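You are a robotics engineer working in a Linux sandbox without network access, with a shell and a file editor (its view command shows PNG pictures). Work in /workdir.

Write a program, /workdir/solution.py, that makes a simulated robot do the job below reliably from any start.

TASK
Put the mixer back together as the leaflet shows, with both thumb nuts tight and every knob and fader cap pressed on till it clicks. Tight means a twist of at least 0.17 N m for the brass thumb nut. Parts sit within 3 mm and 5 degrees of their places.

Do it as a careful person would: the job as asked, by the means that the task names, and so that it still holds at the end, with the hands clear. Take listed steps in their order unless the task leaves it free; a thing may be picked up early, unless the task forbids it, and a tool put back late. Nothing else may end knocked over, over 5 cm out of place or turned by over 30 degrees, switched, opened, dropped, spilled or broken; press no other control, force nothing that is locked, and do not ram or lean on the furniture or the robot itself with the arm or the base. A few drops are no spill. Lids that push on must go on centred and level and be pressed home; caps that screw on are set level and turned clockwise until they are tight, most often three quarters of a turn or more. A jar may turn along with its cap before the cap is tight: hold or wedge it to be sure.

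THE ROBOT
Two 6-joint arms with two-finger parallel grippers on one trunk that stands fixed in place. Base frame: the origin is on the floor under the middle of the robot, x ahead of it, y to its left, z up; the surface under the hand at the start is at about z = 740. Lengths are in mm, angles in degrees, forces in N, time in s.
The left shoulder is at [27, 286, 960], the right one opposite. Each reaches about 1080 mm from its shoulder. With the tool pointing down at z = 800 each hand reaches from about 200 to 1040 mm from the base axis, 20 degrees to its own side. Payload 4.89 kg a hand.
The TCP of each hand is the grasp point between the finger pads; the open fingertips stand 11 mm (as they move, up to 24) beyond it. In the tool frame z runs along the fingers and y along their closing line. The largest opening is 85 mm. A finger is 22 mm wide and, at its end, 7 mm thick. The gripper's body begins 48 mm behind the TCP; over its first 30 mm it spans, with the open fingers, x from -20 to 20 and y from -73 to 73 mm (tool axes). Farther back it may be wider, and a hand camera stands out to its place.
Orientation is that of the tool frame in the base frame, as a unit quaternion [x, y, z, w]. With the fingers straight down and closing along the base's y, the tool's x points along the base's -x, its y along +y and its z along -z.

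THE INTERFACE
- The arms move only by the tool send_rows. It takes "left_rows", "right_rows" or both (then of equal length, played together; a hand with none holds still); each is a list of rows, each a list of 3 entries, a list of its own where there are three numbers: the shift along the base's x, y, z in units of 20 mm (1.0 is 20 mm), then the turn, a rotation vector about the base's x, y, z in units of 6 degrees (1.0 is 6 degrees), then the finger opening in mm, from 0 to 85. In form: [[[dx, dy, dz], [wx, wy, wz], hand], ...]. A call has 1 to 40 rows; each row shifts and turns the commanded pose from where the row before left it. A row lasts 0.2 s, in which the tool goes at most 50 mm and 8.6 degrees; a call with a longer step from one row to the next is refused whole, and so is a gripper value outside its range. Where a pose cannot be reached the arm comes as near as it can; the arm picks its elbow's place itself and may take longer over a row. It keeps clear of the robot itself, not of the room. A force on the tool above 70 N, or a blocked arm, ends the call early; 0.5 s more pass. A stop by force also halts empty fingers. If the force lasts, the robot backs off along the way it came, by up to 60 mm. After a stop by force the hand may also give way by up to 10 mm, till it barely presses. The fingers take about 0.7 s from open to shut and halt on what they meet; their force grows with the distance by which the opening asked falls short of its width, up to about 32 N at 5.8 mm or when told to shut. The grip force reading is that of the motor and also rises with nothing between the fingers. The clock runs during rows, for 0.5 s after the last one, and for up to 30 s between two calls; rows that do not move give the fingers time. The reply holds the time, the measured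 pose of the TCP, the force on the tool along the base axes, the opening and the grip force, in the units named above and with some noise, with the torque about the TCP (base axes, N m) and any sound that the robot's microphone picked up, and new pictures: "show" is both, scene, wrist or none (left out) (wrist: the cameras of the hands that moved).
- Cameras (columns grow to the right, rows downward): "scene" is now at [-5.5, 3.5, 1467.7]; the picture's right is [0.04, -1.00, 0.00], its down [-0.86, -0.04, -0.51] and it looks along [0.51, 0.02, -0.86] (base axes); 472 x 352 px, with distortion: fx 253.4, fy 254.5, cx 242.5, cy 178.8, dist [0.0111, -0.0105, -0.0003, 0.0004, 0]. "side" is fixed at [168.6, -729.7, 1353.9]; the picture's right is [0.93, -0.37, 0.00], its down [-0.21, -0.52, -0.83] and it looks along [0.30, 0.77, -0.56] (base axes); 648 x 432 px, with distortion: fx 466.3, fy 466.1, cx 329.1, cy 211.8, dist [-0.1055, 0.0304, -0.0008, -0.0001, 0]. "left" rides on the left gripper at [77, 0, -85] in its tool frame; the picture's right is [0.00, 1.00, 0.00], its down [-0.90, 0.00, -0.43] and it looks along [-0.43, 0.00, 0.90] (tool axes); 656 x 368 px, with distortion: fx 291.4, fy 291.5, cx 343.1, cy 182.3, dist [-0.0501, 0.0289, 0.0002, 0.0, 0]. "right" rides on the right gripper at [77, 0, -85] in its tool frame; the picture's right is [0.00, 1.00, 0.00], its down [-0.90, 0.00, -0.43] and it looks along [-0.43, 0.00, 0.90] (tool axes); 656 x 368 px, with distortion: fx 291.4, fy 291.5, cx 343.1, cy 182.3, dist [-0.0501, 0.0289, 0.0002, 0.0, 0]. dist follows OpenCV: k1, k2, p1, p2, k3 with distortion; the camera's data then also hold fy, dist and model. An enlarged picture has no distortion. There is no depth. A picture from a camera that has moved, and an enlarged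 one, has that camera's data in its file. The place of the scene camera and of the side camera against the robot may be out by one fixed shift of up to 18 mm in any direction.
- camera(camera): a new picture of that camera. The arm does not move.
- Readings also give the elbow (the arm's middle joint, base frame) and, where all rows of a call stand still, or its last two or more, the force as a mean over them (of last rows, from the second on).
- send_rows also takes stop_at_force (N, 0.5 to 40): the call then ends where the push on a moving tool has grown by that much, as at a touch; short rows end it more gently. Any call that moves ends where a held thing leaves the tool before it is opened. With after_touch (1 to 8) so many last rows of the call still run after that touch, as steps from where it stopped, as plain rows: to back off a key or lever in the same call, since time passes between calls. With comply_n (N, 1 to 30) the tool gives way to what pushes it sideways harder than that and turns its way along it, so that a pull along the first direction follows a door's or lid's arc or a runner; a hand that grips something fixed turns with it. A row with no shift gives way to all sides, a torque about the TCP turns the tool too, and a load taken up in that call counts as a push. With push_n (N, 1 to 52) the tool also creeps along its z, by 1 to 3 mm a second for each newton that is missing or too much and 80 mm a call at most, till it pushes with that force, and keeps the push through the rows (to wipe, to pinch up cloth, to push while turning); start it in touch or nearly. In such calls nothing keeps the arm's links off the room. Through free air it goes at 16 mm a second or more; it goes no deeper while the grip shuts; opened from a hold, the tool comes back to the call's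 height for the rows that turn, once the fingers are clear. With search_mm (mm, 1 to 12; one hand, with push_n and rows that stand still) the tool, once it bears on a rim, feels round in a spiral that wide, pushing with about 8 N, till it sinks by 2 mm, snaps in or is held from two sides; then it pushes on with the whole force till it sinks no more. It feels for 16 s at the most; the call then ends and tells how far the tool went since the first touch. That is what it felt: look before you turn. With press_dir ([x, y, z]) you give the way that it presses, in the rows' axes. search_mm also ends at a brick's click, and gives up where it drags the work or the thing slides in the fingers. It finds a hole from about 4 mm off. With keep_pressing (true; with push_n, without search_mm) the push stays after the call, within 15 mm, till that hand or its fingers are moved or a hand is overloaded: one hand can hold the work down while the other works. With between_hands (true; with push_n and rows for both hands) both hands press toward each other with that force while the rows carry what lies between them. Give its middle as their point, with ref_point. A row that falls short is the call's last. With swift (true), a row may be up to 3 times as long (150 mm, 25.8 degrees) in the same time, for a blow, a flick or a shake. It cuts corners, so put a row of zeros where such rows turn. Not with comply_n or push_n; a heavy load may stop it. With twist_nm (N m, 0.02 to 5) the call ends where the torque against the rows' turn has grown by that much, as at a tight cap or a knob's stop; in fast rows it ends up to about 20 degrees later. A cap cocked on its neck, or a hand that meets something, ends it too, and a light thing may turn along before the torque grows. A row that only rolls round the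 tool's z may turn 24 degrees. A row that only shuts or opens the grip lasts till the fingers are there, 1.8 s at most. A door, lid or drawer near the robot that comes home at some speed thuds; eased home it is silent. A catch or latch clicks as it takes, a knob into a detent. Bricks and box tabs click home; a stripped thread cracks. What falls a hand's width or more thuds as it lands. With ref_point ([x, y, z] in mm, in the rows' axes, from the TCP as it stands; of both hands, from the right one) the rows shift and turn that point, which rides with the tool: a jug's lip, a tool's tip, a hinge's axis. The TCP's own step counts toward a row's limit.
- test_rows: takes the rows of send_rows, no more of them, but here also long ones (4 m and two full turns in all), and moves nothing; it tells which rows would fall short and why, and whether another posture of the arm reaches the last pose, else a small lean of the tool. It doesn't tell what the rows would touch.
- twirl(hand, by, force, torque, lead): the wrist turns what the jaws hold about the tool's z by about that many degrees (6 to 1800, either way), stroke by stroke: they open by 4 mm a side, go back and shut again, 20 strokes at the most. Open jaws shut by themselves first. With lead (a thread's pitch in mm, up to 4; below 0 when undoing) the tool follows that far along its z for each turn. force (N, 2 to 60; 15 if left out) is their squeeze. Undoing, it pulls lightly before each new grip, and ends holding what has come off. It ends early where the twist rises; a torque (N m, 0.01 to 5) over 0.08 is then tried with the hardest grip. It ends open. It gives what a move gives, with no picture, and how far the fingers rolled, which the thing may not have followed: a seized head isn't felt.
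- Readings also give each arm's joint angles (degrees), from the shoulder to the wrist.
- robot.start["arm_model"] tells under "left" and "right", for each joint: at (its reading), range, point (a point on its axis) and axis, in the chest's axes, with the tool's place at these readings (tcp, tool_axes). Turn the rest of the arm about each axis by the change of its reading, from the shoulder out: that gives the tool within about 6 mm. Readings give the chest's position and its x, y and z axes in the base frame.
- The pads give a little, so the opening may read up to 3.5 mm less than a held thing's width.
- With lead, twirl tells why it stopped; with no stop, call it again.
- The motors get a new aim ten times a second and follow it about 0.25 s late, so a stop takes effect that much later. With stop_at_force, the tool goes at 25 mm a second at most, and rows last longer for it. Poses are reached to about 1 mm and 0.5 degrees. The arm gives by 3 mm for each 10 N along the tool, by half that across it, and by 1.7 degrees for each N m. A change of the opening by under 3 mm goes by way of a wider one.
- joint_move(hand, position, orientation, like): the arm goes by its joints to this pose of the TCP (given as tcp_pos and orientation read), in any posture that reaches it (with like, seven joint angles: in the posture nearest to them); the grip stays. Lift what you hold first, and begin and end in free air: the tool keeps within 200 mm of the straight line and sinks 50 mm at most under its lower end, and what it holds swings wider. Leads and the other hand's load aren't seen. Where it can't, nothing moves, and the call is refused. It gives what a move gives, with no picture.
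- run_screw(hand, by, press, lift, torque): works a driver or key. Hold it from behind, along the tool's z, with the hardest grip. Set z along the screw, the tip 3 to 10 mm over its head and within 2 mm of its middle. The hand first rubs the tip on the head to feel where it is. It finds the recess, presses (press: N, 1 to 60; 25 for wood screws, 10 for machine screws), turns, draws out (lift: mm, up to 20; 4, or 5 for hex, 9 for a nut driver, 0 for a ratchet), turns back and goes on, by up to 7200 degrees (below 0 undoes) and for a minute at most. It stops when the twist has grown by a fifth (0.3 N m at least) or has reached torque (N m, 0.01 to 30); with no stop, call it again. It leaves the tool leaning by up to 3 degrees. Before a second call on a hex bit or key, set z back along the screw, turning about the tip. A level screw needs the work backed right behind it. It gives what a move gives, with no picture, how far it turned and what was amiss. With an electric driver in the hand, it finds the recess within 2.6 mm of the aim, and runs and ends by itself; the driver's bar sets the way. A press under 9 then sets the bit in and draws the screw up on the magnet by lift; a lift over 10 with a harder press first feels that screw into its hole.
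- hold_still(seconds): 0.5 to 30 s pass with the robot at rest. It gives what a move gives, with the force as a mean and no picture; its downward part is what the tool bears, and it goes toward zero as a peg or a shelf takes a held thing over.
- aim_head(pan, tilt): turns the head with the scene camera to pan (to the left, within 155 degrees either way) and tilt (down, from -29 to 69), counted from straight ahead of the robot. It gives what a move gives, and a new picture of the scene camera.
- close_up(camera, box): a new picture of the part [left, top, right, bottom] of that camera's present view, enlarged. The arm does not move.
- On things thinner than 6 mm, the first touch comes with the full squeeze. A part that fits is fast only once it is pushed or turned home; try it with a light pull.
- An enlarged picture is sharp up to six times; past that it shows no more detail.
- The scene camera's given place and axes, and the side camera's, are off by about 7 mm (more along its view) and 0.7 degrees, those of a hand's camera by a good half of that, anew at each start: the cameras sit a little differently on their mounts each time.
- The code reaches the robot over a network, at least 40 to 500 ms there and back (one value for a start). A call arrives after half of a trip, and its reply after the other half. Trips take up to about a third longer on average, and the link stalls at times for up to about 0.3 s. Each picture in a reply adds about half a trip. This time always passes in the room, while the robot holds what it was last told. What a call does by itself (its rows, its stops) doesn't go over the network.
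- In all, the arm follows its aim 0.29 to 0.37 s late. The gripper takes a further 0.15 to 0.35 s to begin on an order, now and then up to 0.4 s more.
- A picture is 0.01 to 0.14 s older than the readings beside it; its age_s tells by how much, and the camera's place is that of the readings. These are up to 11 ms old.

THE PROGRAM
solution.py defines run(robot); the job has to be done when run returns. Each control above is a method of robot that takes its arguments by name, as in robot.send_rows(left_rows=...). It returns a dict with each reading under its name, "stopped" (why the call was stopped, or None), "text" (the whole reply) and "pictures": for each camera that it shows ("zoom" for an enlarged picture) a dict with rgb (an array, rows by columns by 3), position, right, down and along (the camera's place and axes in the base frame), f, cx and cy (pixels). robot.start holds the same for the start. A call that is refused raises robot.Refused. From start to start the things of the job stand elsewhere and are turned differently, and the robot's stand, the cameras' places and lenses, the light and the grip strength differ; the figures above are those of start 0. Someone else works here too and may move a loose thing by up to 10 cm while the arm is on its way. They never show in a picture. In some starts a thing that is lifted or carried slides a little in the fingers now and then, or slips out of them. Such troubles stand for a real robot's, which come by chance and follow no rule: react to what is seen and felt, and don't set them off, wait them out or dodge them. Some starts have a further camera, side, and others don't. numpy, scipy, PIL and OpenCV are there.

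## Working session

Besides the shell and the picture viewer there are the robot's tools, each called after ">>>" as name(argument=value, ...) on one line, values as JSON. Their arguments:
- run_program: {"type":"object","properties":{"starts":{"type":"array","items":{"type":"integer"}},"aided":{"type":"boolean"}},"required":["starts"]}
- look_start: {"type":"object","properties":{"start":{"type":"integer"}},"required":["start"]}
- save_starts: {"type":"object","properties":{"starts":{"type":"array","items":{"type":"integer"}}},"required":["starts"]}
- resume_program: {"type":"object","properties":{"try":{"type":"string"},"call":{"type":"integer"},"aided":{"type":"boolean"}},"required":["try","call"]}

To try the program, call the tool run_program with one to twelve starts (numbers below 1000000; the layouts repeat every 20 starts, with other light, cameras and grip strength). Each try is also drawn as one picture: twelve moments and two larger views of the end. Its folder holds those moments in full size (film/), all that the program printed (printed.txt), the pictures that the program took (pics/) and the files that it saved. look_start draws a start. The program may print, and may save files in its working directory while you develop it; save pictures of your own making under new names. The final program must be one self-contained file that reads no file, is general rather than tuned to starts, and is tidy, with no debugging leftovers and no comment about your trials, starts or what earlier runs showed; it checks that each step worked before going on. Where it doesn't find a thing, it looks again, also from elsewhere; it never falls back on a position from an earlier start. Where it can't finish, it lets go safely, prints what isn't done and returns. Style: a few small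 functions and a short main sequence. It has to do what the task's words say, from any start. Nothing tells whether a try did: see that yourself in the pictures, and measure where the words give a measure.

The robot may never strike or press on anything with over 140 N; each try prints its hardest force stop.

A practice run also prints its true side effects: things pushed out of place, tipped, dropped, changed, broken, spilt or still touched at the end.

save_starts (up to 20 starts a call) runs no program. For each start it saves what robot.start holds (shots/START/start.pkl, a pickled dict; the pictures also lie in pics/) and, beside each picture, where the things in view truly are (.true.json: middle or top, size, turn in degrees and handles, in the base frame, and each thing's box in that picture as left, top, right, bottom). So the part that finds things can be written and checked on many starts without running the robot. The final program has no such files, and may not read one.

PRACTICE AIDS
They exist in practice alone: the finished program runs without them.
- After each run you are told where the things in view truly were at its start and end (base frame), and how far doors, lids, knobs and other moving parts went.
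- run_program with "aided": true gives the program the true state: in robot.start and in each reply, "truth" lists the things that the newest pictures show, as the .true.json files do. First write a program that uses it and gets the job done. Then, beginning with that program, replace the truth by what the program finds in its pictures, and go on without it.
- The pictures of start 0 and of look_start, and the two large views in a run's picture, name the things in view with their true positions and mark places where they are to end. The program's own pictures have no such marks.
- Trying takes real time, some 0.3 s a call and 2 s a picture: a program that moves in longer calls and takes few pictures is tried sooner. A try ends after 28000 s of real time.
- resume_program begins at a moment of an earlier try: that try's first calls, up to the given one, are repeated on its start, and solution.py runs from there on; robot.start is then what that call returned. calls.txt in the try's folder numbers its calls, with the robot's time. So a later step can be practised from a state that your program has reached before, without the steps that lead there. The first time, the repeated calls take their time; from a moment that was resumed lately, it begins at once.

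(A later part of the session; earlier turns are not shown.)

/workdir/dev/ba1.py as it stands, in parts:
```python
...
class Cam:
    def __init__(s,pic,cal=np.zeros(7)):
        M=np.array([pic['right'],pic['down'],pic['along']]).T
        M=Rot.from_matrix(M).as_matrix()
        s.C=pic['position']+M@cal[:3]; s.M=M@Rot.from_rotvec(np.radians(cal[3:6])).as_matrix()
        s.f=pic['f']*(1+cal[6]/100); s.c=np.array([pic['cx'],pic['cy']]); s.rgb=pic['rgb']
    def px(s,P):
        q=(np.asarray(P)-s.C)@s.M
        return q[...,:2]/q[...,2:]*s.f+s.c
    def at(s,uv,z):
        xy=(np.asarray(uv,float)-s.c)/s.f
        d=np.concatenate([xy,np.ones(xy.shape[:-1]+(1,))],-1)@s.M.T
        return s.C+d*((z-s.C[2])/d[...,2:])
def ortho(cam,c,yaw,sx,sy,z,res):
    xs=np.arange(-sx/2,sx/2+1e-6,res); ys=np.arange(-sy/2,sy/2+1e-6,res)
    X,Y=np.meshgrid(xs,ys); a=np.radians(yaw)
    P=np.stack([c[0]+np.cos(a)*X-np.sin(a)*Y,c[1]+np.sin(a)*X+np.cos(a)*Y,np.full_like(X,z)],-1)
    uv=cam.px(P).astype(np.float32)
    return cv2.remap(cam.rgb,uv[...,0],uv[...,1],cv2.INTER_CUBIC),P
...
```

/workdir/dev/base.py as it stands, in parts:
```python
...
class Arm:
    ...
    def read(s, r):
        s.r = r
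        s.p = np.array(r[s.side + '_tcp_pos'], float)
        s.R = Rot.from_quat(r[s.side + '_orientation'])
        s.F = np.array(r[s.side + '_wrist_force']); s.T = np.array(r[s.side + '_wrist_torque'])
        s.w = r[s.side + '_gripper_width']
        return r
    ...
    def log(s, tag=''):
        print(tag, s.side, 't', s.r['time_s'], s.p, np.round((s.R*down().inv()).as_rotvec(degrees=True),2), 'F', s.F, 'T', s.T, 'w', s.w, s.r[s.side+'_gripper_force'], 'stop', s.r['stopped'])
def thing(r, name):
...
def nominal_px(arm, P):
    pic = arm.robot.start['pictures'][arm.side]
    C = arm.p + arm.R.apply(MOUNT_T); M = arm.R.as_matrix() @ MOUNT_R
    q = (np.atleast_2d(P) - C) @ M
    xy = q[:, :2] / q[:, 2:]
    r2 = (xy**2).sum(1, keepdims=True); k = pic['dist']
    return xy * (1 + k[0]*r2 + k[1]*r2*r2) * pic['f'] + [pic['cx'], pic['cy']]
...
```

View /workdir/pics/a.png

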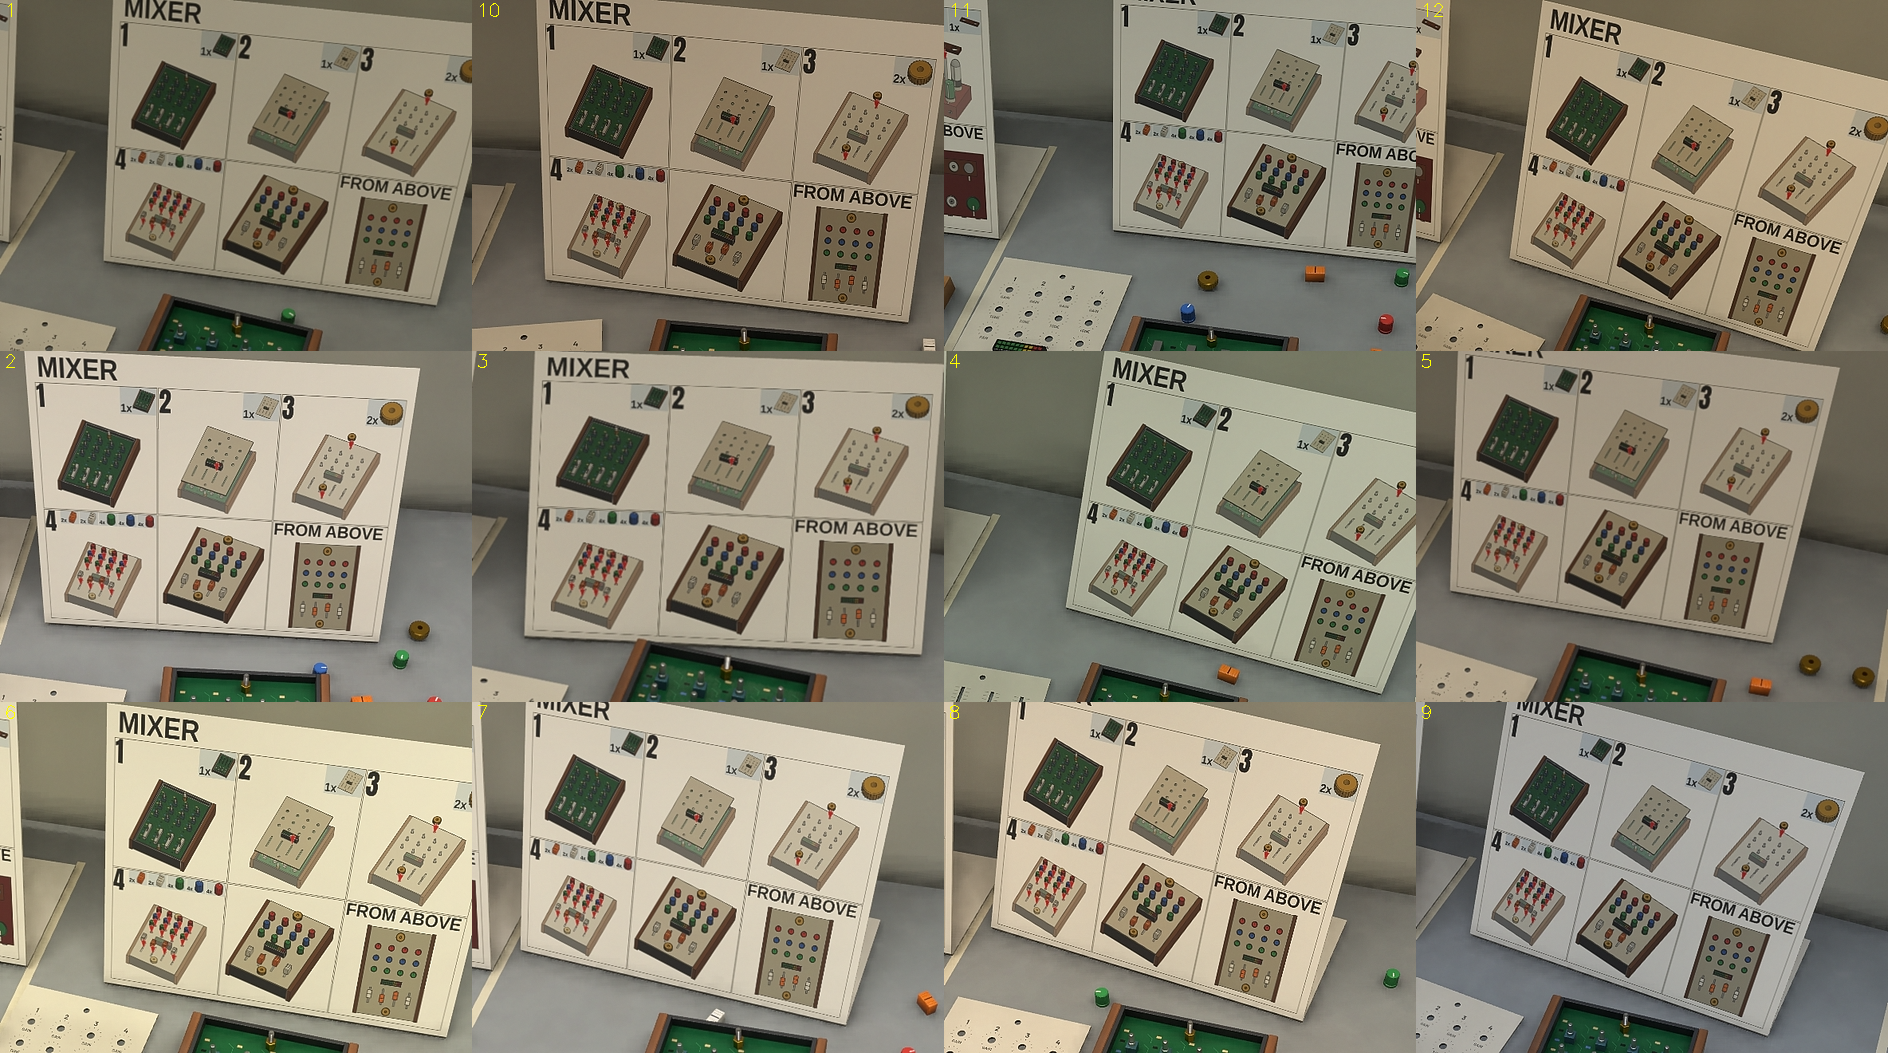

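View /workdir/pics/b.png

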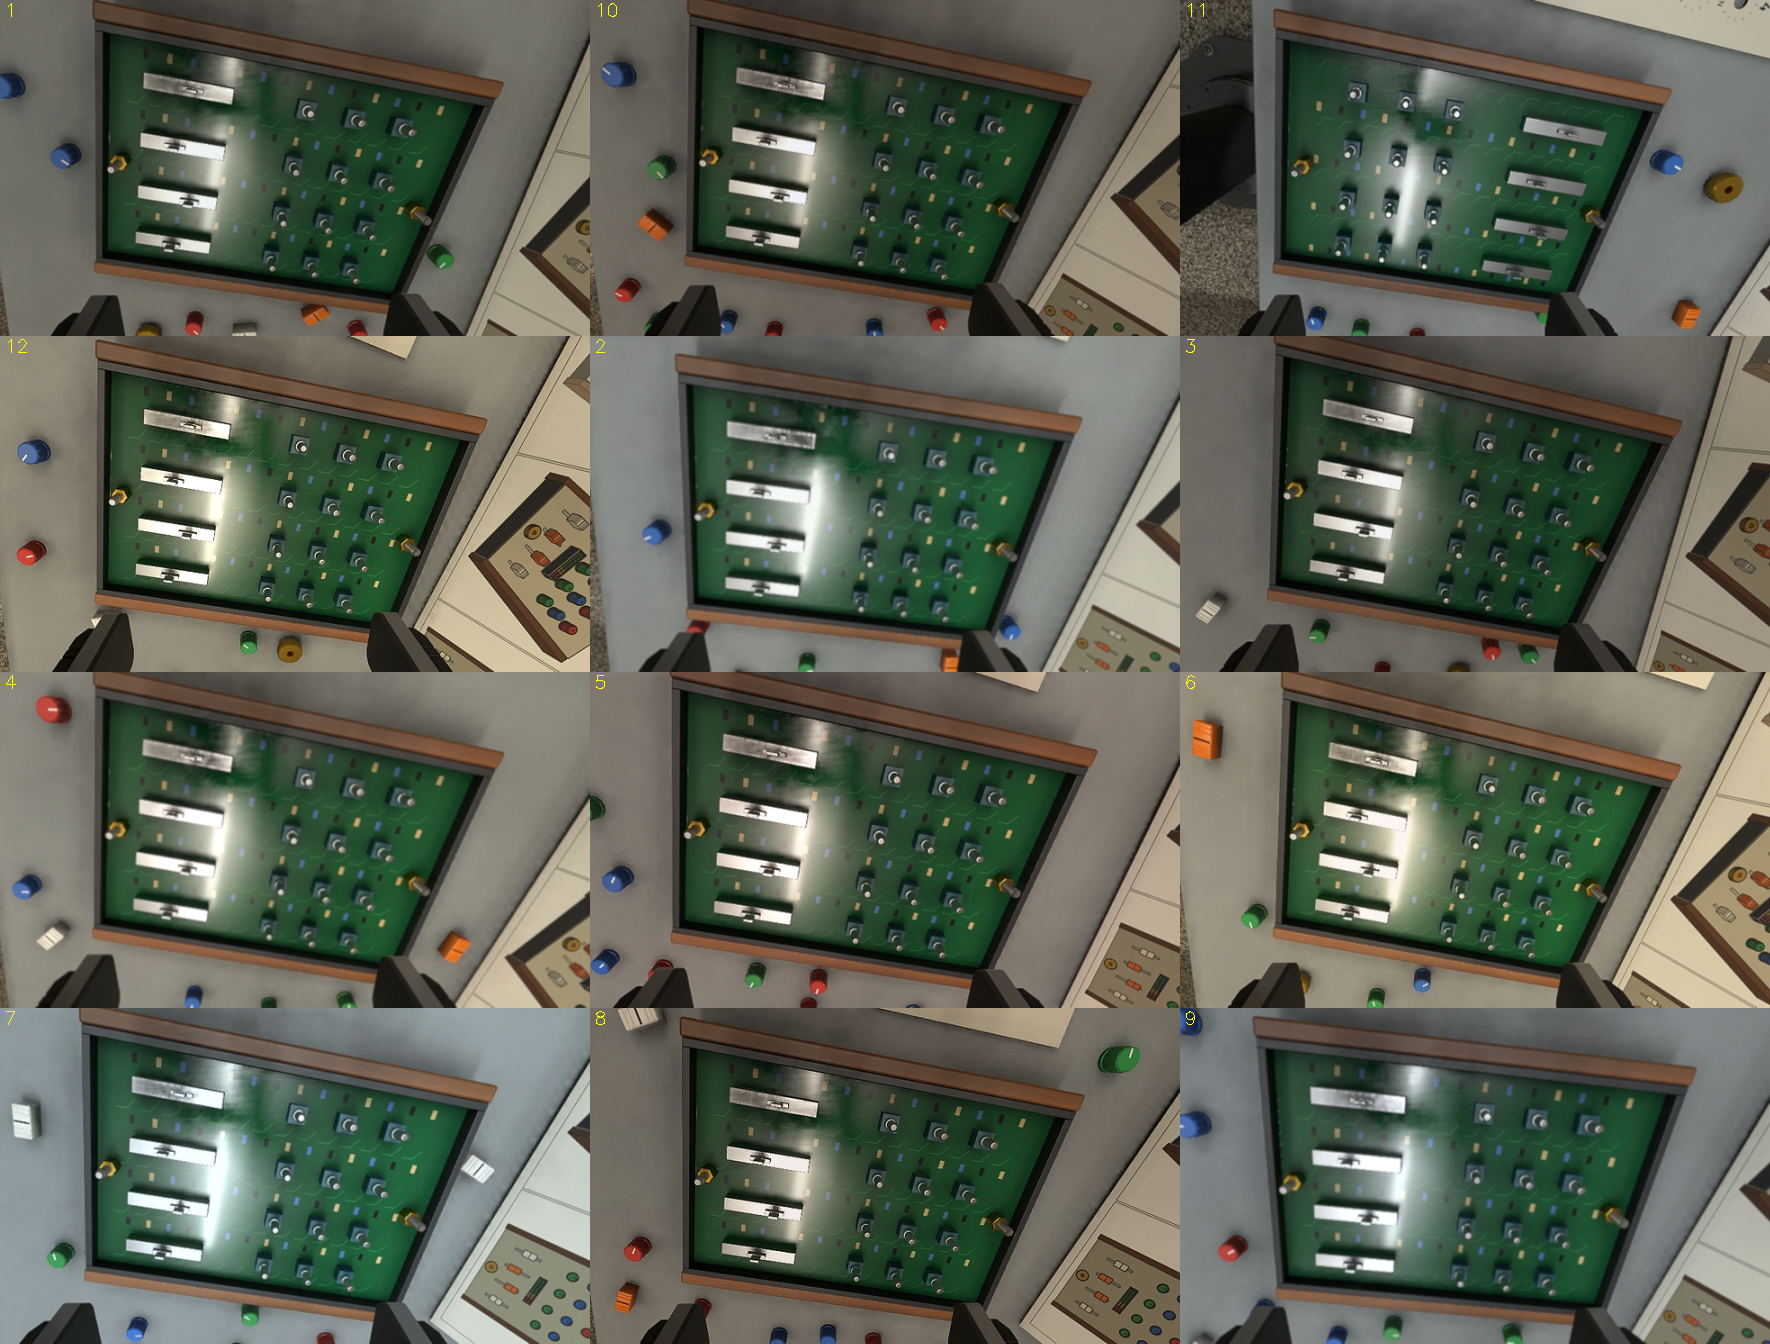

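```bash
cd /workdir; cat > dev/geo2.py <<'EOF'
import sys; sys.path.insert(0,'dev')
from ba1 import *
np.set_printoptions(suppress=True,linewidth=170)
S=[s for s in pickle.load(open('runs/004_start0/shots.pkl','rb')) if s['tag']=='mixer']
cal=np.array([1.637,1.685,3.297,-0.076,0.21,-0.108,0])
cams=[Cam(s['pic'],cal) for s in S]
def R2(a): a=np.radians(a); return np.array([[np.cos(a),-np.sin(a)],[np.sin(a),np.cos(a)]])
c0=np.array([424,18.]); yaw0=179
def peaks(resp,P,thr,r):
    mx=cv2.dilate(resp,np.ones((r,r)))
    ij=np.argwhere((resp==mx)&(resp>thr))
    return P[ij[:,0],ij[:,1]], resp[ij[:,0],ij[:,1]]
def tri(obs):
    def res(X): return np.concatenate([c.px(X)-uv for c,uv in obs])
    r=least_squares(res,np.r_[obs[0][0].at(obs[0][1],785)],loss='cauchy',f_scale=0.4); return r.x,np.median(abs(r.fun))
ref=np.array([[0,-110.5],[0,110.5]]+[[x,y] for y in (10.5,43.5,76.5) for x in (-57,-19,19,57)],float)
det=[]
for c in cams:
    im,P=ortho(c,c0,yaw0,180,260,799.5,0.2); g=np.log(im.astype(np.float32).min(2)+15)
    det.append(peaks(cv2.GaussianBlur(g,(0,0),7)-cv2.GaussianBlur(g,(0,0),12),P,0.04,21))
X=[]
for m in ref:
    w=R2(yaw0)@m+c0; obs=[]
    for c,(P,s) in zip(cams,det):
        d=np.linalg.norm(P[:,:2]-w,axis=1)
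        if d.min()<3.5: obs.append((c,c.px(P[d.argmin()])))
    x,e=tri(obs); X.append(x)
X=np.array(X)
r=least_squares(lambda p:(ref@R2(p[2]).T+p[:2]-X[:,:2]).ravel(),[424,18,179]); print('pose',r.x)
c0=r.x[:2]; yaw0=r.x[2]
print(np.round(np.c_[(X[:,:2]-c0)@R2(yaw0),X[:,2]],2).tolist())
ims=np.array([ortho(c,c0,yaw0,180,260,771,0.2)[0] for c in cams]).astype(np.float32)
P=ortho(cams[0],c0,yaw0,180,260,771,0.2)[1]
for name,fn in dict(yellow=lambda im:np.log(im[...,0]+15),blue=lambda im:np.log(im[...,2]+15)-0.5*np.log(im[...,0]+15)).items():
    resp=[cv2.GaussianBlur(fn(im),(0,0),9)-cv2.GaussianBlur(fn(im),(0,0),16) for im in ims]
    Pm,s=peaks(np.median(resp,0),P,0.10 if name=='yellow' else 0.06,31)
    det=[peaks(r,P,0.04,21) for r in resp]; out=[]
    for w in Pm:
        obs=[]
        for c,(Q,_) in zip(cams,det):
            d=np.linalg.norm(Q[:,:2]-w[:2],axis=1)
            if d.min()<1.5: obs.append((c,c.px(Q[d.argmin()])))
        if len(obs)>=4:
            x,e=tri(obs); out.append(np.r_[(x[:2]-c0)@R2(yaw0),x[2],e])
    print(name); print(np.round(out,1).tolist())
cv2.imwrite('pics/a.png',np.median(ims,0).astype(np.uint8)[::-1,:,::-1])
EOF
python3 dev/geo2.py
```

```text
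pose [425.17414938  20.72533953 179.69044637]
[[-0.26, -111.1, 798.07], [0.51, 110.71, 799.54], [-56.68, 10.67, 798.35], [-18.5, 10.6, 798.26], [19.47, 10.49, 798.67], [57.34, 10.28, 798.71], [-56.54, 43.71, 798.72], [-18.43, 43.55, 798.71], [19.5, 43.32, 798.99], [57.45, 43.18, 798.89], [-62.62, 77.2, 785.0], [-18.51, 76.54, 798.54], [19.61, 76.51, 798.55], [57.63, 76.32, 798.53]]
yellow
[[-34.3, -82.8, 771.4, 0.2], [3.9, -83.0, 771.5, 0.2], [42.1, -82.9, 771.6, 0.2], [-72.4, -82.7, 771.6, 0.2], [-34.5, -67.2, 771.6, 0.2], [-72.8, -67.1, 771.2, 0.3], [62.4, -61.6, 771.3, 0.2], [42.3, -36.5, 771.6, 0.2], [-71.9, -36.1, 771.5, 0.2], [-34.1, -36.3, 770.9, 0.1], [-72.0, -20.6, 771.2, 0.2], [-34.0, -20.8, 771.2, 0.1], [-90.4, -14.8, 770.0, 0.1], [42.4, 10.1, 771.6, 0.2], [-33.9, 10.4, 771.4, 0.2], [4.3, 10.2, 771.0, 0.2], [-72.0, 10.5, 771.5, 0.2], [-71.8, 26.0, 771.4, 0.1], [4.4, 25.8, 771.3, 0.1], [-33.6, 25.9, 771.4, 0.1], [-89.4, 48.2, 772.7, 0.1], [4.5, 56.9, 771.5, 0.1], [42.7, 56.6, 772.0, 0.2], [-71.6, 57.1, 771.7, 0.1], [-33.5, 57.0, 771.6, 0.1], [-90.9, 71.5, 768.2, 0.2], [-33.6, 72.5, 771.4, 0.3], [-71.9, 72.6, 771.3, 0.2], [-17.9, 77.2, 772.5, 0.5], [-89.9, 80.1, 771.1, 0.2], [5.0, 103.1, 771.6, 0.2], [42.8, 103.1, 771.8, 0.2], [-33.5, 103.6, 771.4, 0.1], [-71.4, 103.7, 771.8, 0.2], [78.0, 119.4, 768.9, 0.2]]
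blue
[[-34.2, -67.3, 771.2, 0.2], [4.3, -67.4, 771.8, 0.3], [42.2, -67.5, 771.1, 0.3], [-72.3, -67.1, 771.3, 0.2], [62.1, -61.5, 772.4, 0.2], [42.4, -21.1, 771.4, 0.2], [-34.0, -20.8, 771.2, 0.2], [4.1, -21.1, 770.7, 0.1], [-71.9, -20.6, 771.4, 0.2], [64.4, 11.9, 767.9, 0.3], [42.5, 25.5, 771.7, 0.2], [-71.7, 26.0, 771.6, 0.1], [4.4, 25.8, 771.1, 0.1], [-33.7, 26.0, 771.2, 0.1], [-33.6, 72.5, 771.5, 0.2], [4.3, 72.4, 771.3, 0.2], [42.7, 72.1, 771.9, 0.3], [-71.6, 72.7, 771.5, 0.2], [5.2, 103.6, 771.6, 0.1]]
```

View /workdir/pics/a.png

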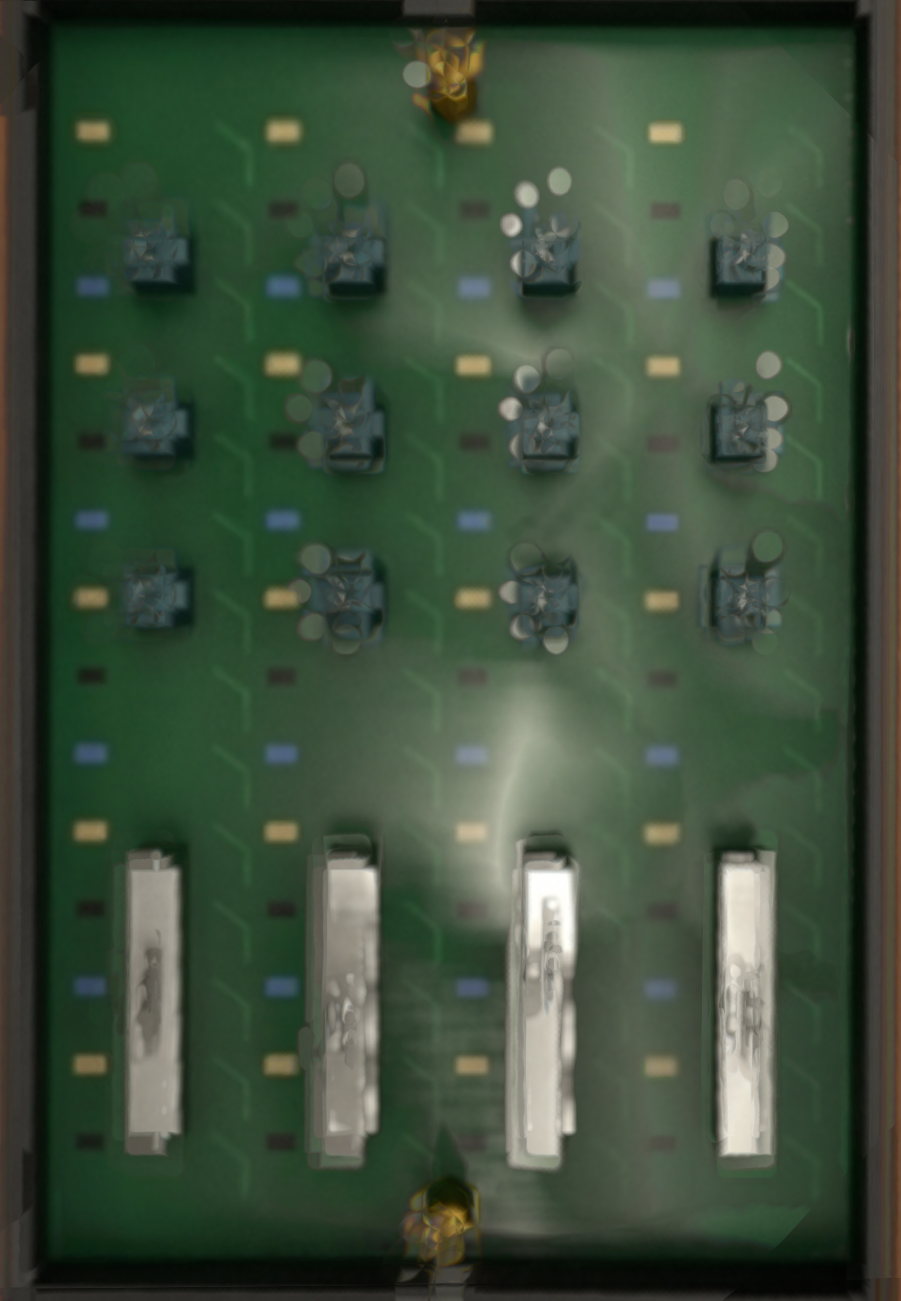

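```bash
cd /workdir; cat > dev/core.py <<'EOF'
import cv2
import numpy as np
from scipy.optimize import least_squares
from scipy.spatial.transform import Rotation
import pickle, json
np.set_printoptions(suppress=True, linewidth=170, precision=2)

TABLE = 740.0
COLUMNS = (-57.0, -19.0, 19.0, 57.0)
SHAFTS = np.array([(x, y) for y in (76.5, 43.5, 10.5) for x in COLUMNS])
STUDS = np.array([(0.0, 110.5), (0.0, -110.5)])
HOLES = np.vstack([SHAFTS, STUDS])
PADS = np.array([(-72.4 + 38.13 * i, -82.9 + 46.55 * j) for j in range(5) for i in range(4)])

def pose(xyz=(0, 0, 0), yaw=0.0):
    T = np.eye(4)
    T[:3, :3] = Rotation.from_euler("z", yaw, degrees=True).as_matrix()
    T[:3, 3] = xyz
    return T

def twist(v):
    T = pose(v[:3])
    T[:3, :3] = Rotation.from_rotvec(v[3:6], degrees=True).as_matrix()
    return T

inv = np.linalg.inv
DOWN = np.diag([-1.0, 1.0, -1.0, 1.0])
MOUNT = twist([77, 0, -85, 0, -25.55, 0]) @ pose(yaw=90)

def put(T, points):
    points = np.asarray(points, float)
    if points.shape[-1] == 2:
        return points @ T[:3, :2].T + T[:3, 3]
    return points @ T[:3, :3].T + T[:3, 3]

def yaw_of(T):
    return np.degrees(np.arctan2(T[1, 0], T[0, 0]))

def tool(xyz, yaw=0.0, lean=0.0):
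    return pose(xyz, yaw) @ twist([0, 0, 0, 0, -lean, 0]) @ DOWN

def wrap(a, period=360.0):
    return (a + period / 2) % period - period / 2

def box(T, sx, sy, z0=0.0, z1=0.0):
    return put(T, [(a * sx / 2, b * sy / 2, z) for a in (-1, 1) for b in (-1, 1) for z in (z0, z1)])

class View:
    def __init__(self, picture, fix=np.eye(4)):
        self.rgb = picture["rgb"]
        self.given = pose(picture["position"])
        axes = np.array([picture["right"], picture["down"], picture["along"]]).T
        self.given[:3, :3] = Rotation.from_matrix(axes).as_matrix()
        self.f, self.c = picture["f"], np.array([picture["cx"], picture["cy"]])
        self.k = picture.get("dist", (0, 0))
        self.T = self.given @ fix
    def pixel(self, points, T=None):
        q = put(inv(self.T if T is None else T), points)
        xy = q[..., :2] / np.maximum(q[..., 2:], 1e-3)
        r2 = np.minimum((xy ** 2).sum(-1, keepdims=True), 2.0)
        return xy * (1 + self.k[0] * r2 + self.k[1] * r2 ** 2) * self.f + self.c
    def flat(self, T, sx, sy, res):
        xs, ys = (np.arange(-round(s / 2 / res), round(s / 2 / res) + 1) * res for s in (sx, sy))
        grid = np.stack(np.meshgrid(xs, ys), -1)
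        uv = self.pixel(put(T, grid)).astype(np.float32)
        image = cv2.remap(self.rgb, uv[..., 0], uv[..., 1], cv2.INTER_CUBIC, borderMode=cv2.BORDER_REPLICATE)
        seen = (uv > 0).all(-1) & (uv < np.array(self.rgb.shape[1::-1]) - 1).all(-1)
        return image.astype(np.float32), seen, grid

SHOTS = []
class Hand:
    def __init__(self, robot, side, lens=None):
        self.robot, self.side = robot, side
        self.fix = np.eye(4)
        self.lens = View(lens or robot.start["pictures"][side])
        self.read(robot.start)
        self.opening = min(85.0, self.width)
    def read(self, reply):
        self.reply = reply
        self.T = pose(reply[self.side + "_tcp_pos"])
        self.T[:3, :3] = Rotation.from_quat(reply[self.side + "_orientation"]).as_matrix()
        self.force = np.array(reply[self.side + "_wrist_force"])
        self.width = reply[self.side + "_gripper_width"]
        return reply
    def send(self, rows, **options):
        return self.read(self.robot.send_rows(**{self.side + "_rows": rows}, **options))
    def move(self, goal=None, opening=None, step=45.0, rest=0, **options):
        goal = self.T if goal is None else goal
        if opening is not None:
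            self.opening = float(opening)
        shift = goal[:3, 3] - self.T[:3, 3]
        turn = Rotation.from_matrix(goal[:3, :3] @ self.T[:3, :3].T).as_rotvec(degrees=True)
        n = int(max(1, np.ceil(np.linalg.norm(shift) / step), np.ceil(np.linalg.norm(turn) / 8.4)))
        rows = [[list(shift / n / 20), list(turn / n / 6), self.opening]] * n + [[[0, 0, 0], [0, 0, 0], self.opening]] * rest
        for i in range(0, len(rows), 40):
            if self.send(rows[i:i + 40], **options)["stopped"]:
                break
        return self.reply
    def settle(self, goal, tol=0.4, tries=6):
        for i in range(tries):
            self.move(goal)
            off = np.linalg.norm((self.T - goal)[:2, 3])
            if off < tol: break
        print('settle', i + 1, round(off, 2))
    def look(self, points, tag=''):
        uv = self.lens.pixel(points, self.T @ MOUNT @ self.fix)
        size = np.array(self.lens.rgb.shape[1::-1])
        lo, hi = np.clip(uv.min(0), 0, size - 20), np.clip(uv.max(0), 20, size)
        reply = self.robot.close_up(camera=self.side, box=[int(v) for v in (*lo, *hi)])
        SHOTS.append(dict(tag=tag, side=self.side, pic=reply["pictures"]["zoom"], T=self.T, w=self.width, fix=self.fix))
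        return View(reply["pictures"]["zoom"], self.fix)
    def log(s, tag=''):
        r = s.reply
        extra = {k: v for k, v in r.items() if k not in ('text', 'pictures', 'truth', 'stopped', 'time_s') and not k.startswith(('left_', 'right_', 'chest', 'head'))}
        print(tag, s.side[0], 't', r['time_s'], s.T[:3, 3], Rotation.from_matrix((s.T @ DOWN)[:3, :3]).as_euler('xyz', degrees=True), 'F', s.force, 'T', r[s.side + '_wrist_torque'], 'w', s.width, r[s.side + '_gripper_force'], r['stopped'] or '', extra or '')

def viewpoint(target, yaw, distance, lean=0.0):
    T = tool((0, 0, 0), yaw, lean)
    T[:3, 3] = np.asarray(target) - put(T @ MOUNT, np.array([0, -0.12, 1]) * distance)
    return T

def blur(image, sigma):
    return cv2.GaussianBlur(image, (0, 0), sigma)

def peak(score, grid, near, radius):
    masked = np.where(np.linalg.norm(grid - near, axis=-1) < radius, score, -np.inf)
    i, j = np.unravel_index(masked.argmax(), masked.shape)
    if not (0 < i < score.shape[0] - 1 and 0 < j < score.shape[1] - 1) or score[i, j] < score[i - 1:i + 2, j - 1:j + 2].max():
        return near, 0.0
    vertex = lambda a, b, c: 0.5 * (a - c) / min(a - 2 * b + c, -1e-9)
    res = grid[0, 1, 0] - grid[0, 0, 0]
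    return grid[i, j] + res * np.array([vertex(*score[i, j - 1:j + 2]), vertex(*score[i - 1:i + 2, j])]), score[i, j]

def ring_kernel(radius, res, edge=0.6):
    n = int((radius + 3 * edge) / res)
    r = np.hypot(*np.mgrid[-n:n + 1, -n:n + 1]) * res - radius
    k = r * np.exp(-0.5 * (r / edge) ** 2)
    k[k > 0] /= k[k > 0].sum()
    k[k < 0] /= -k[k < 0].sum()
    return k.astype(np.float32)

def plate_marks(view, T, reach):
    image, seen, grid = view.flat(T, 160, 250, 0.3)
    grey = np.log(image[..., :2].mean(-1) + 10)
    scores = [cv2.filter2D(grey, -1, ring_kernel(r, 0.3)) * cv2.erode(seen.astype(np.uint8), np.ones((35, 35))) for r in (4.75, 3.8)]
    found = [peak(scores[i >= 12], grid, p, reach) for i, p in enumerate(HOLES)]
    return [(p, view.pixel(put(T, q))) for p, (q, s) in zip(HOLES, found) if s > 0.12]

def board_marks(view, T, reach):
    image, seen, grid = view.flat(T, 180, 240, 0.3)
    yellow = np.log(image[..., 0] + 15) - 0.5 * np.log(image[..., 2] + 15)
    score = (blur(yellow, 5) - blur(yellow, 10)) * cv2.erode(seen.astype(np.uint8), np.ones((25, 25)))
    found = [peak(score, grid, p, reach) for p in PADS]
    return [(p, view.pixel(put(T, q))) for p, (q, s) in zip(PADS, found) if s > 0.04]

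def fit(sights, T, free=(0, 1, 5), calibrate=False):
    free = list(free)
    def unpack(x):
        v = np.zeros(6); v[free] = x[:len(free)]
        return T @ twist(v), twist(x[len(free):]) if calibrate else None
    def errors(x):
        P, fix = unpack(x)
        return np.concatenate([(view.pixel(put(P, [m[0] for m in marks]), view.given @ fix if calibrate else None) - [m[1] for m in marks]).ravel() for view, marks in sights if marks])
    best = least_squares(errors, np.zeros(len(free) + 6 * calibrate), loss="soft_l1", f_scale=0.5)
    best = least_squares(errors, best.x, loss="cauchy", f_scale=0.5)
    e = np.linalg.norm(best.fun.reshape(-1, 2), axis=1)
    print('fit', len(e), 'inl', (e < 1.5).sum(), 'med', np.median(e).round(2), best.x)
    return unpack(best.x)

def thing(r, name):
    return [t for t in r['truth'] if name in t['name']]
def dump():
    pickle.dump(SHOTS, open('shots.pkl', 'wb'))
def show(T):
    return str(T[:3, 3]) + str(Rotation.from_matrix(T[:3, :3]).as_euler('xyz', degrees=True))
EOF
cat > dev/t1.py <<'EOF'
exec(open('dev/core.py').read())
print(MOUNT)
for n in (1,3,4,7,9):
    d=f'runs/006_start{n}'; S=pickle.load(open(d+'/shots.pkl','rb')); tr={'truth':json.load(open(d+'/truth.json'))}
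    pl=thing(tr,'faceplate')[0]; m=thing(tr,'open mixer')[0]
    P=pose([*pl['centre'][:2],742.5],pl['yaw']); M=pose([*m['centre'][:2],771.4],m['yaw'])
    vs=[View(s['pic']) for s in S if s['tag']=='plate']
    P1,fix=fit([(v,plate_marks(v,P,12)) for v in vs],P,(0,1,2,5),True)
    vs=[View(s['pic'],fix) for s in S if s['tag']=='plate']
    P1,fix=fit([(v,plate_marks(v,P1,3)) for v in vs],P,(0,1,2,5),True)
    for s in S:
        if s['tag']=='mixer':
            v=View(s['pic'],fix); M1,_=fit([(v,board_marks(v,M,6))],M)
    print()
EOF
python3 dev/t1.py
```

```text
[[  0.    -0.9   -0.43  77.  ]
 [  1.     0.     0.     0.  ]
 [  0.    -0.43   0.9  -85.  ]
 [  0.     0.     0.     1.  ]]
fit 42 inl 42 med 0.07 [   2.26   -2.59 -143.42    0.39   -3.96  -63.52  134.27   -0.64    0.16    0.31]
fit 42 inl 42 med 0.07 [   2.24   -2.56 -132.67    0.39   -3.91  -58.78  124.53   -0.62    0.16    0.3 ]
fit 7 inl 1 med 6.75 [-2.42 -0.4  -0.17]
fit 2 inl 1 med 3.94 [-3.62 -1.69  1.66]

fit 42 inl 42 med 0.07 [   0.9    -1.6   131.82    0.18   -3.02   57.44 -115.4    -0.11    0.44   -0.2 ]
fit 42 inl 42 med 0.06 [   0.91   -1.61  130.92    0.18   -2.99   57.12 -114.62   -0.1     0.43   -0.2 ]
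fit 8 inl 2 med 3.63 [ 0.25 -2.89 -1.34]
fit 6 inl 2 med 2.61 [2.99 0.79 0.89]

fit 42 inl 42 med 0.06 [ -0.03  -2.92 -46.42  -0.29  -1.09 -18.7   44.23  -0.4   -0.27  -0.23]
fit 42 inl 42 med 0.06 [ -0.02  -2.92 -42.4   -0.29  -1.16 -16.92  40.6   -0.39  -0.26  -0.23]
fit 7 inl 1 med 7.27 [ 0.16 -1.57 -0.28]
fit 7 inl 0 med 6.42 [-1.01  0.91  0.12]

fit 42 inl 42 med 0.09 [  -1.6    -1.72  272.94   -1.61    4.87  117.57 -238.46   -0.41   -0.61    1.06]
fit 42 inl 42 med 0.09 [  -1.56   -1.72  269.16   -1.59    4.85  116.08 -235.13   -0.4    -0.6     1.04]
fit 6 inl 1 med 3.54 [-0.45 -0.35 -0.93]
fit 2 inl 1 med 1.28 [-3.62  1.02 -1.15]

fit 42 inl 42 med 0.06 [ -1.39  -1.49 -25.33  -0.05   0.23 -10.09  29.54   0.36  -0.06  -0.39]
fit 42 inl 42 med 0.07 [ -1.42  -1.49 -27.83  -0.04   0.18 -11.13  31.7    0.36  -0.04  -0.4 ]
fit 10 inl 2 med 5.2 [-0.19 -1.66 -0.88]
fit 5 inl 0 med 8.84 [-1.14  1.58  0.51]
```

```bash
cd /workdir; sed -i 's/(0,1,2,5),True/(0,1,5),True/' dev/t1.py; python3 dev/t1.py | tail -25; cat dev/core.py > solution.py; cat >> solution.py <<'EOF'
def calibrate(H, P):
    views = []
    for yaw, dist, lean, off in [(0, 340, -22, (0, 0, 0)), (-75, 290, 0, (-90, 0, 0)), (0, 330, 0, (0, -100, 0)), (75, 290, 0, (-90, 0, 0))]:
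        H.move(viewpoint(P[:3, 3] + off, yaw, dist, lean), rest=1)
        views.append(H.look(box(P, 135, 240), 'plate'))
    P, H.fix = fit([(v, plate_marks(v, P, 12)) for v in views], P, (0, 1, 2, 5), True)
    print('fix', H.fix.tolist(), 'P', show(P))
    return P
def run(robot):
    L, R = Hand(robot, 'left'), Hand(robot, 'right')
    pl = thing(robot.start, 'faceplate')[0]; m = thing(robot.start, 'open mixer')[0]
    P = pose([*pl['centre'][:2], 742.5], pl['yaw']); M = pose([*m['centre'][:2], 771.4], m['yaw'])
    L.move(tool([420, 640, 1120]))
    PR = calibrate(R, P)
    R.move(viewpoint(M[:3, 3], 0, 330), rest=1); v = R.look(box(M, 170, 230), 'mixer')
    MR, _ = fit([(v, board_marks(v, M, 6))], M, (0, 1, 2, 5)); print('MR', MR.tolist(), show(MR))
    R.move(tool([420, -500, 1100]))
    for d in [0.2] * 8 + [-0.2] * 8:
        R.send([[[d / 20, 0, 0], [0, 0, 0], 85]]); print(d, R.T[:3, 3], R.reply['right_joint angles'])
    P = calibrate(L, P)
    L.move(viewpoint(M[:3, 3], -90, 230), rest=1); v = L.look(box(M, 170, 230), 'mixer')
    M, _ = fit([(v, board_marks(v, M, 6))], M, (0, 1, 2, 5)); print('M', M.tolist(), show(M))
    g = put(P, [0, -22]); yaw = yaw_of(P)
    L.move(tool([g[0], g[1], 860], yaw), opening=40, rest=1); v = L.look(box(P, 135, 240), 'above')
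    P, _ = fit([(v, plate_marks(v, P, 5))], P); print('P', show(P))
    L.look(box(P @ pose([0, -22, 0]), 70, 50, 0, 22), 'bridge')
    g = put(P, [0, -22])
    L.settle(tool([g[0], g[1], 769], yaw)); L.log('low')
    L.look(box(P, 135, 240), 'low')
    L.move(opening=0); L.log('shut')
    L.move(rest=2); L.log('shut')
    v = L.look(box(P, 135, 240), 'held'); P1, _ = fit([(v, plate_marks(v, P, 5))], P, range(6)); print('P', show(P1))
    G = inv(L.T) @ P1; print('G', show(G))
    L.move(pose([0, 0, 30]) @ L.T, step=15, rest=2); L.log('up')
    v = L.look(box(L.T @ G, 135, 240), 'held'); P1, _ = fit([(v, plate_marks(v, L.T @ G, 5))], L.T @ G, range(6)); G = inv(L.T) @ P1; print('G', show(G))
    L.move(pose([0, 0, 45]) @ L.T, step=15, rest=2); L.log('up')
    top = pose([0, 0, 38]) @ M
    L.move(top @ inv(G), step=20, rest=2); L.log('over')
    v = L.look(box(L.T @ G, 135, 240), 'held'); P1, _ = fit([(v, plate_marks(v, L.T @ G, 5))], L.T @ G, range(6)); print('G', show(inv(L.T) @ P1))
    L.settle(pose([0, 0, -4]) @ top @ inv(G), 0.3); L.log('over')
    for i in range(7):
        L.move(pose([0, 0, -4]) @ L.T, stop_at_force=4, step=2); L.log('down')
        if L.reply['stopped']: break
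    L.look(box(L.T @ G, 135, 240), 'set')
    print('plate at', show(L.T @ G))
    L.move(opening=40); L.log('open')
    L.move(pose([0, 0, 80]) @ L.T, rest=1); L.log('away')
    L.look(box(M, 200, 260, 10, 30), 'done')
    dump()
EOF
```

```text
fit 42 inl 42 med 0.1 [ 1.8  -2.11  0.56 -3.91 -1.53  4.71 -0.57  0.24  0.16]
fit 42 inl 42 med 0.1 [ 1.81 -2.12  0.56 -3.86 -1.43  4.67 -0.56  0.23  0.16]
fit 20 inl 20 med 0.21 [ 1.57 -1.62  0.03]
fit 20 inl 20 med 0.45 [ 1.51 -1.42  0.16]

fit 42 inl 42 med 0.13 [ 1.36 -1.83 -0.03 -3.11  1.42  3.43  0.03  0.35 -0.01]
fit 42 inl 42 med 0.14 [ 1.37 -1.83 -0.03 -3.08  1.47  3.4   0.04  0.34 -0.  ]
fit 20 inl 20 med 0.22 [ 1.24 -1.64  0.08]
fit 20 inl 20 med 0.39 [ 1.38 -1.69  0.2 ]

fit 42 inl 42 med 0.07 [-0.18 -2.91 -0.39 -0.92  1.64  2.27 -0.32 -0.32 -0.15]
fit 42 inl 42 med 0.07 [-0.17 -2.91 -0.38 -1.01  1.65  2.27 -0.32 -0.3  -0.15]
fit 20 inl 20 med 0.21 [ 0.65 -0.43 -0.24]
fit 18 inl 17 med 0.26 [ 0.33 -0.47 -0.18]

fit 42 inl 42 med 0.1 [ 1.1  -1.54 -0.34  3.59 -0.02  7.8  -0.4  -0.06 -0.09]
fit 42 inl 42 med 0.09 [ 1.1  -1.54 -0.34  3.59  0.11  7.72 -0.38 -0.06 -0.08]
fit 19 inl 19 med 0.21 [-1.06 -1.94  0.05]
fit 17 inl 16 med 0.21 [-0.87 -2.2   0.14]

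fit 42 inl 42 med 0.1 [-1.17 -1.46 -0.23  0.45  1.19  6.62  0.43 -0.13 -0.23]
fit 42 inl 42 med 0.1 [-1.17 -1.45 -0.23  0.41  1.27  6.53  0.44 -0.12 -0.22]
fit 20 inl 20 med 0.19 [-0.89 -0.83  0.38]
fit 18 inl 17 med 0.39 [-0.59 -0.63  0.46]
```

>>> run_program(starts=[1], aided=true)

```text
start 1: the program ran to its end; ended at 96 s after 72 calls; force stops 0; side effects: none; picture: runs/007_start1/film.png
truly, at the start (base frame, mm): open mixer middle [475.0, 160.0, 770.0], turned -90.0 degrees; mixer faceplate middle [440.0, 388.0, 751.0], turned -89.0 degrees; brass thumb nut middle [543.0, -203.0, 747.0], turned 125.0 degrees; brass thumb nut middle [386.0, -29.0, 747.0], turned -71.0 degrees; red mixer knob middle [431.0, -4.0, 749.0], turned -133.0 degrees; red mixer knob middle [525.0, -61.0, 749.0], turned 16.0 degrees; red mixer knob middle [409.0, -97.0, 749.0], turned 3.0 degrees; red mixer knob middle [596.0, 13.0, 749.0], turned -102.0 degrees; blue mixer knob middle [271.0, 192.0, 749.0], turned 20.0 degrees; blue mixer knob middle [594.0, -23.0, 749.0], turned 103.0 degrees; blue mixer knob middle [570.0, -112.0, 749.0], turned -117.0 degrees; blue mixer knob middle [311.0, 147.0, 749.0], turned -119.0 degrees; green mixer knob middle [642.0, 111.0, 749.0], turned 155.0 degrees; green mixer knob middle [471.0, -74.0, 749.0], turned 6.0 degrees; green mixer knob middle [491.0, -135.0, 749.0], turned -54.0 degrees; green mixer knob middle [311.0, -149.0, 749.0], turned -126.0 degrees
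truly, at the end (base frame, mm): open mixer middle [475.0, 160.0, 770.0], turned -90.0 degrees; mixer faceplate middle [475.0, 160.0, 795.0], turned -90.0 degrees; brass thumb nut middle [543.0, -203.0, 747.0], turned 125.0 degrees; brass thumb nut middle [386.0, -29.0, 747.0], turned -71.0 degrees; red mixer knob middle [431.0, -4.0, 749.0], turned -133.0 degrees; red mixer knob middle [525.0, -61.0, 749.0], turned 16.0 degrees; red mixer knob middle [409.0, -97.0, 749.0], turned 3.0 degrees; red mixer knob middle [596.0, 13.0, 749.0], turned -102.0 degrees; blue mixer knob middle [271.0, 192.0, 749.0], turned 20.0 degrees; blue mixer knob middle [594.0, -23.0, 749.0], turned 103.0 degrees; blue mixer knob middle [570.0, -112.0, 749.0], turned -117.0 degrees; blue mixer knob middle [311.0, 147.0, 749.0], turned -119.0 degrees; green mixer knob middle [642.0, 111.0, 749.0], turned 155.0 degrees; green mixer knob middle [471.0, -74.0, 749.0], turned 6.0 degrees; green mixer knob middle [491.0, -135.0, 749.0], turned -54.0 degrees; green mixer knob middle [311.0, -149.0, 749.0], turned -126.0 degrees
71 25.78][-179.72    0.03 -179.91]
up l t 74.7 [417.7 385.9 844.2] [ -0.32   0.17 -88.87] F [-0.4  0.3 -3.2] T [0.03, 0.06, -0.02] w 15.9 28.7  {"left joints allow a turn about the tool's z of": [70.0, -280.0]}
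over l t 78.3 [445.9 156.1 837.1] [ -0.16   0.   -89.68] F [ 0.8 -0.4 -4.3] T [-0.02, 0.09, -0.05] w 15.9 28.4  {"left joints allow a turn about the tool's z of": [100.0, -240.0]}
fit 11 inl 11 med 0.16 [-0.16  0.17 -0.07  0.05  0.06 -0.04]
G [ 0.36 23.88 25.85][-179.66   -0.03 -179.87]
settle 6 0.43
over l t 84.7 [449.4 158.5 831.8] [ -0.49  -0.   -90.16] F [ 0.2  0.9 -3.3] T [-0.01, 0.09, 0.01] w 15.9 28.9  {"left joints allow a turn about the tool's z of": [100.0, -240.0]}
down l t 85.8 [449.5 158.9 828.7] [ -0.4   -0.08 -90.32] F [ 0.5 -0.4 -3.9] T [0.04, 0.08, -0.01] w 15.9 28.3  {"left joints allow a turn about the tool's z of": [100.0, -240.0]}
down l t 87.0 [449.6 158.8 826.4] [ -0.4   -0.08 -90.32] F [-0.7 -0.3 -3.1] T [0.01, 0.07, 0.05] w 15.9 29.0  {"left joints allow a turn about the tool's z of": [100.0, -240.0]}
down l t 88.2 [448.9 158.5 823.1] [ -0.32  -0.   -90.32] F [ 2.7  0.4 -2.7] T [0.0, 0.02, 0.01] w 15.9 28.4  {"left joints allow a turn about the tool's z of": [100.0, -240.0]}
down l t 89.3 [449.3 157.8 818.2] [ -0.41   0.08 -90.16] F [-0.3  0.  -3.2] T [0.04, 0.05, 0.09] w 15.9 28.5  {"left joints allow a turn about the tool's z of": [100.0, -240.0]}
down l t 90.5 [450.1 158.1 814.7] [ -0.49  -0.   -90.16] F [ 0.4  0.5 -3.1] T [-0.02, 0.09, 0.0] w 15.9 28.4  {"left joints allow a turn about the tool's z of": [100.0, -240.0]}
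down l t 91.9 [450.3 157.9 813.2] [ -0.08   0.08 -90.16] F [ 0.2 -0.4 -2.6] T [-0.01, -0.02, -0.01] w 15.9 28.7 stopped in row 2 (left hand): the force on the tool changed by as much as was asked; the commanded pose now lies on the row's line, as far along as the tool got {"left joints allow a turn about the tool's z of": [100.0, -240.0], 'stopped in row 2 (left hand)': "the force on the tool changed by as much as was asked; the commanded pose now lies on the row's line, as far along as the tool got"}
plate at [473.98 158.07 787.38][  0.2    0.05 -90.25]
open l t 93.8 [450.3 157.9 813.2] [ -0.08   0.08 -90.16] F [-0.3 -0.6  0.5] T [-0.02, -0.01, 0.03] w 40.2 0.1  {"left joints allow a turn about the tool's z of": [100.0, -240.0]}
away l t 95.2 [452.3 158.4 890.9] [ -0.16   0.32 -90.16] F [-0.5  0.1 -0.2] T [0.02, -0.01, 0.04] w 40.2 0.1  {"left joints allow a turn about the tool's z of": [100.0, -240.0]}
```

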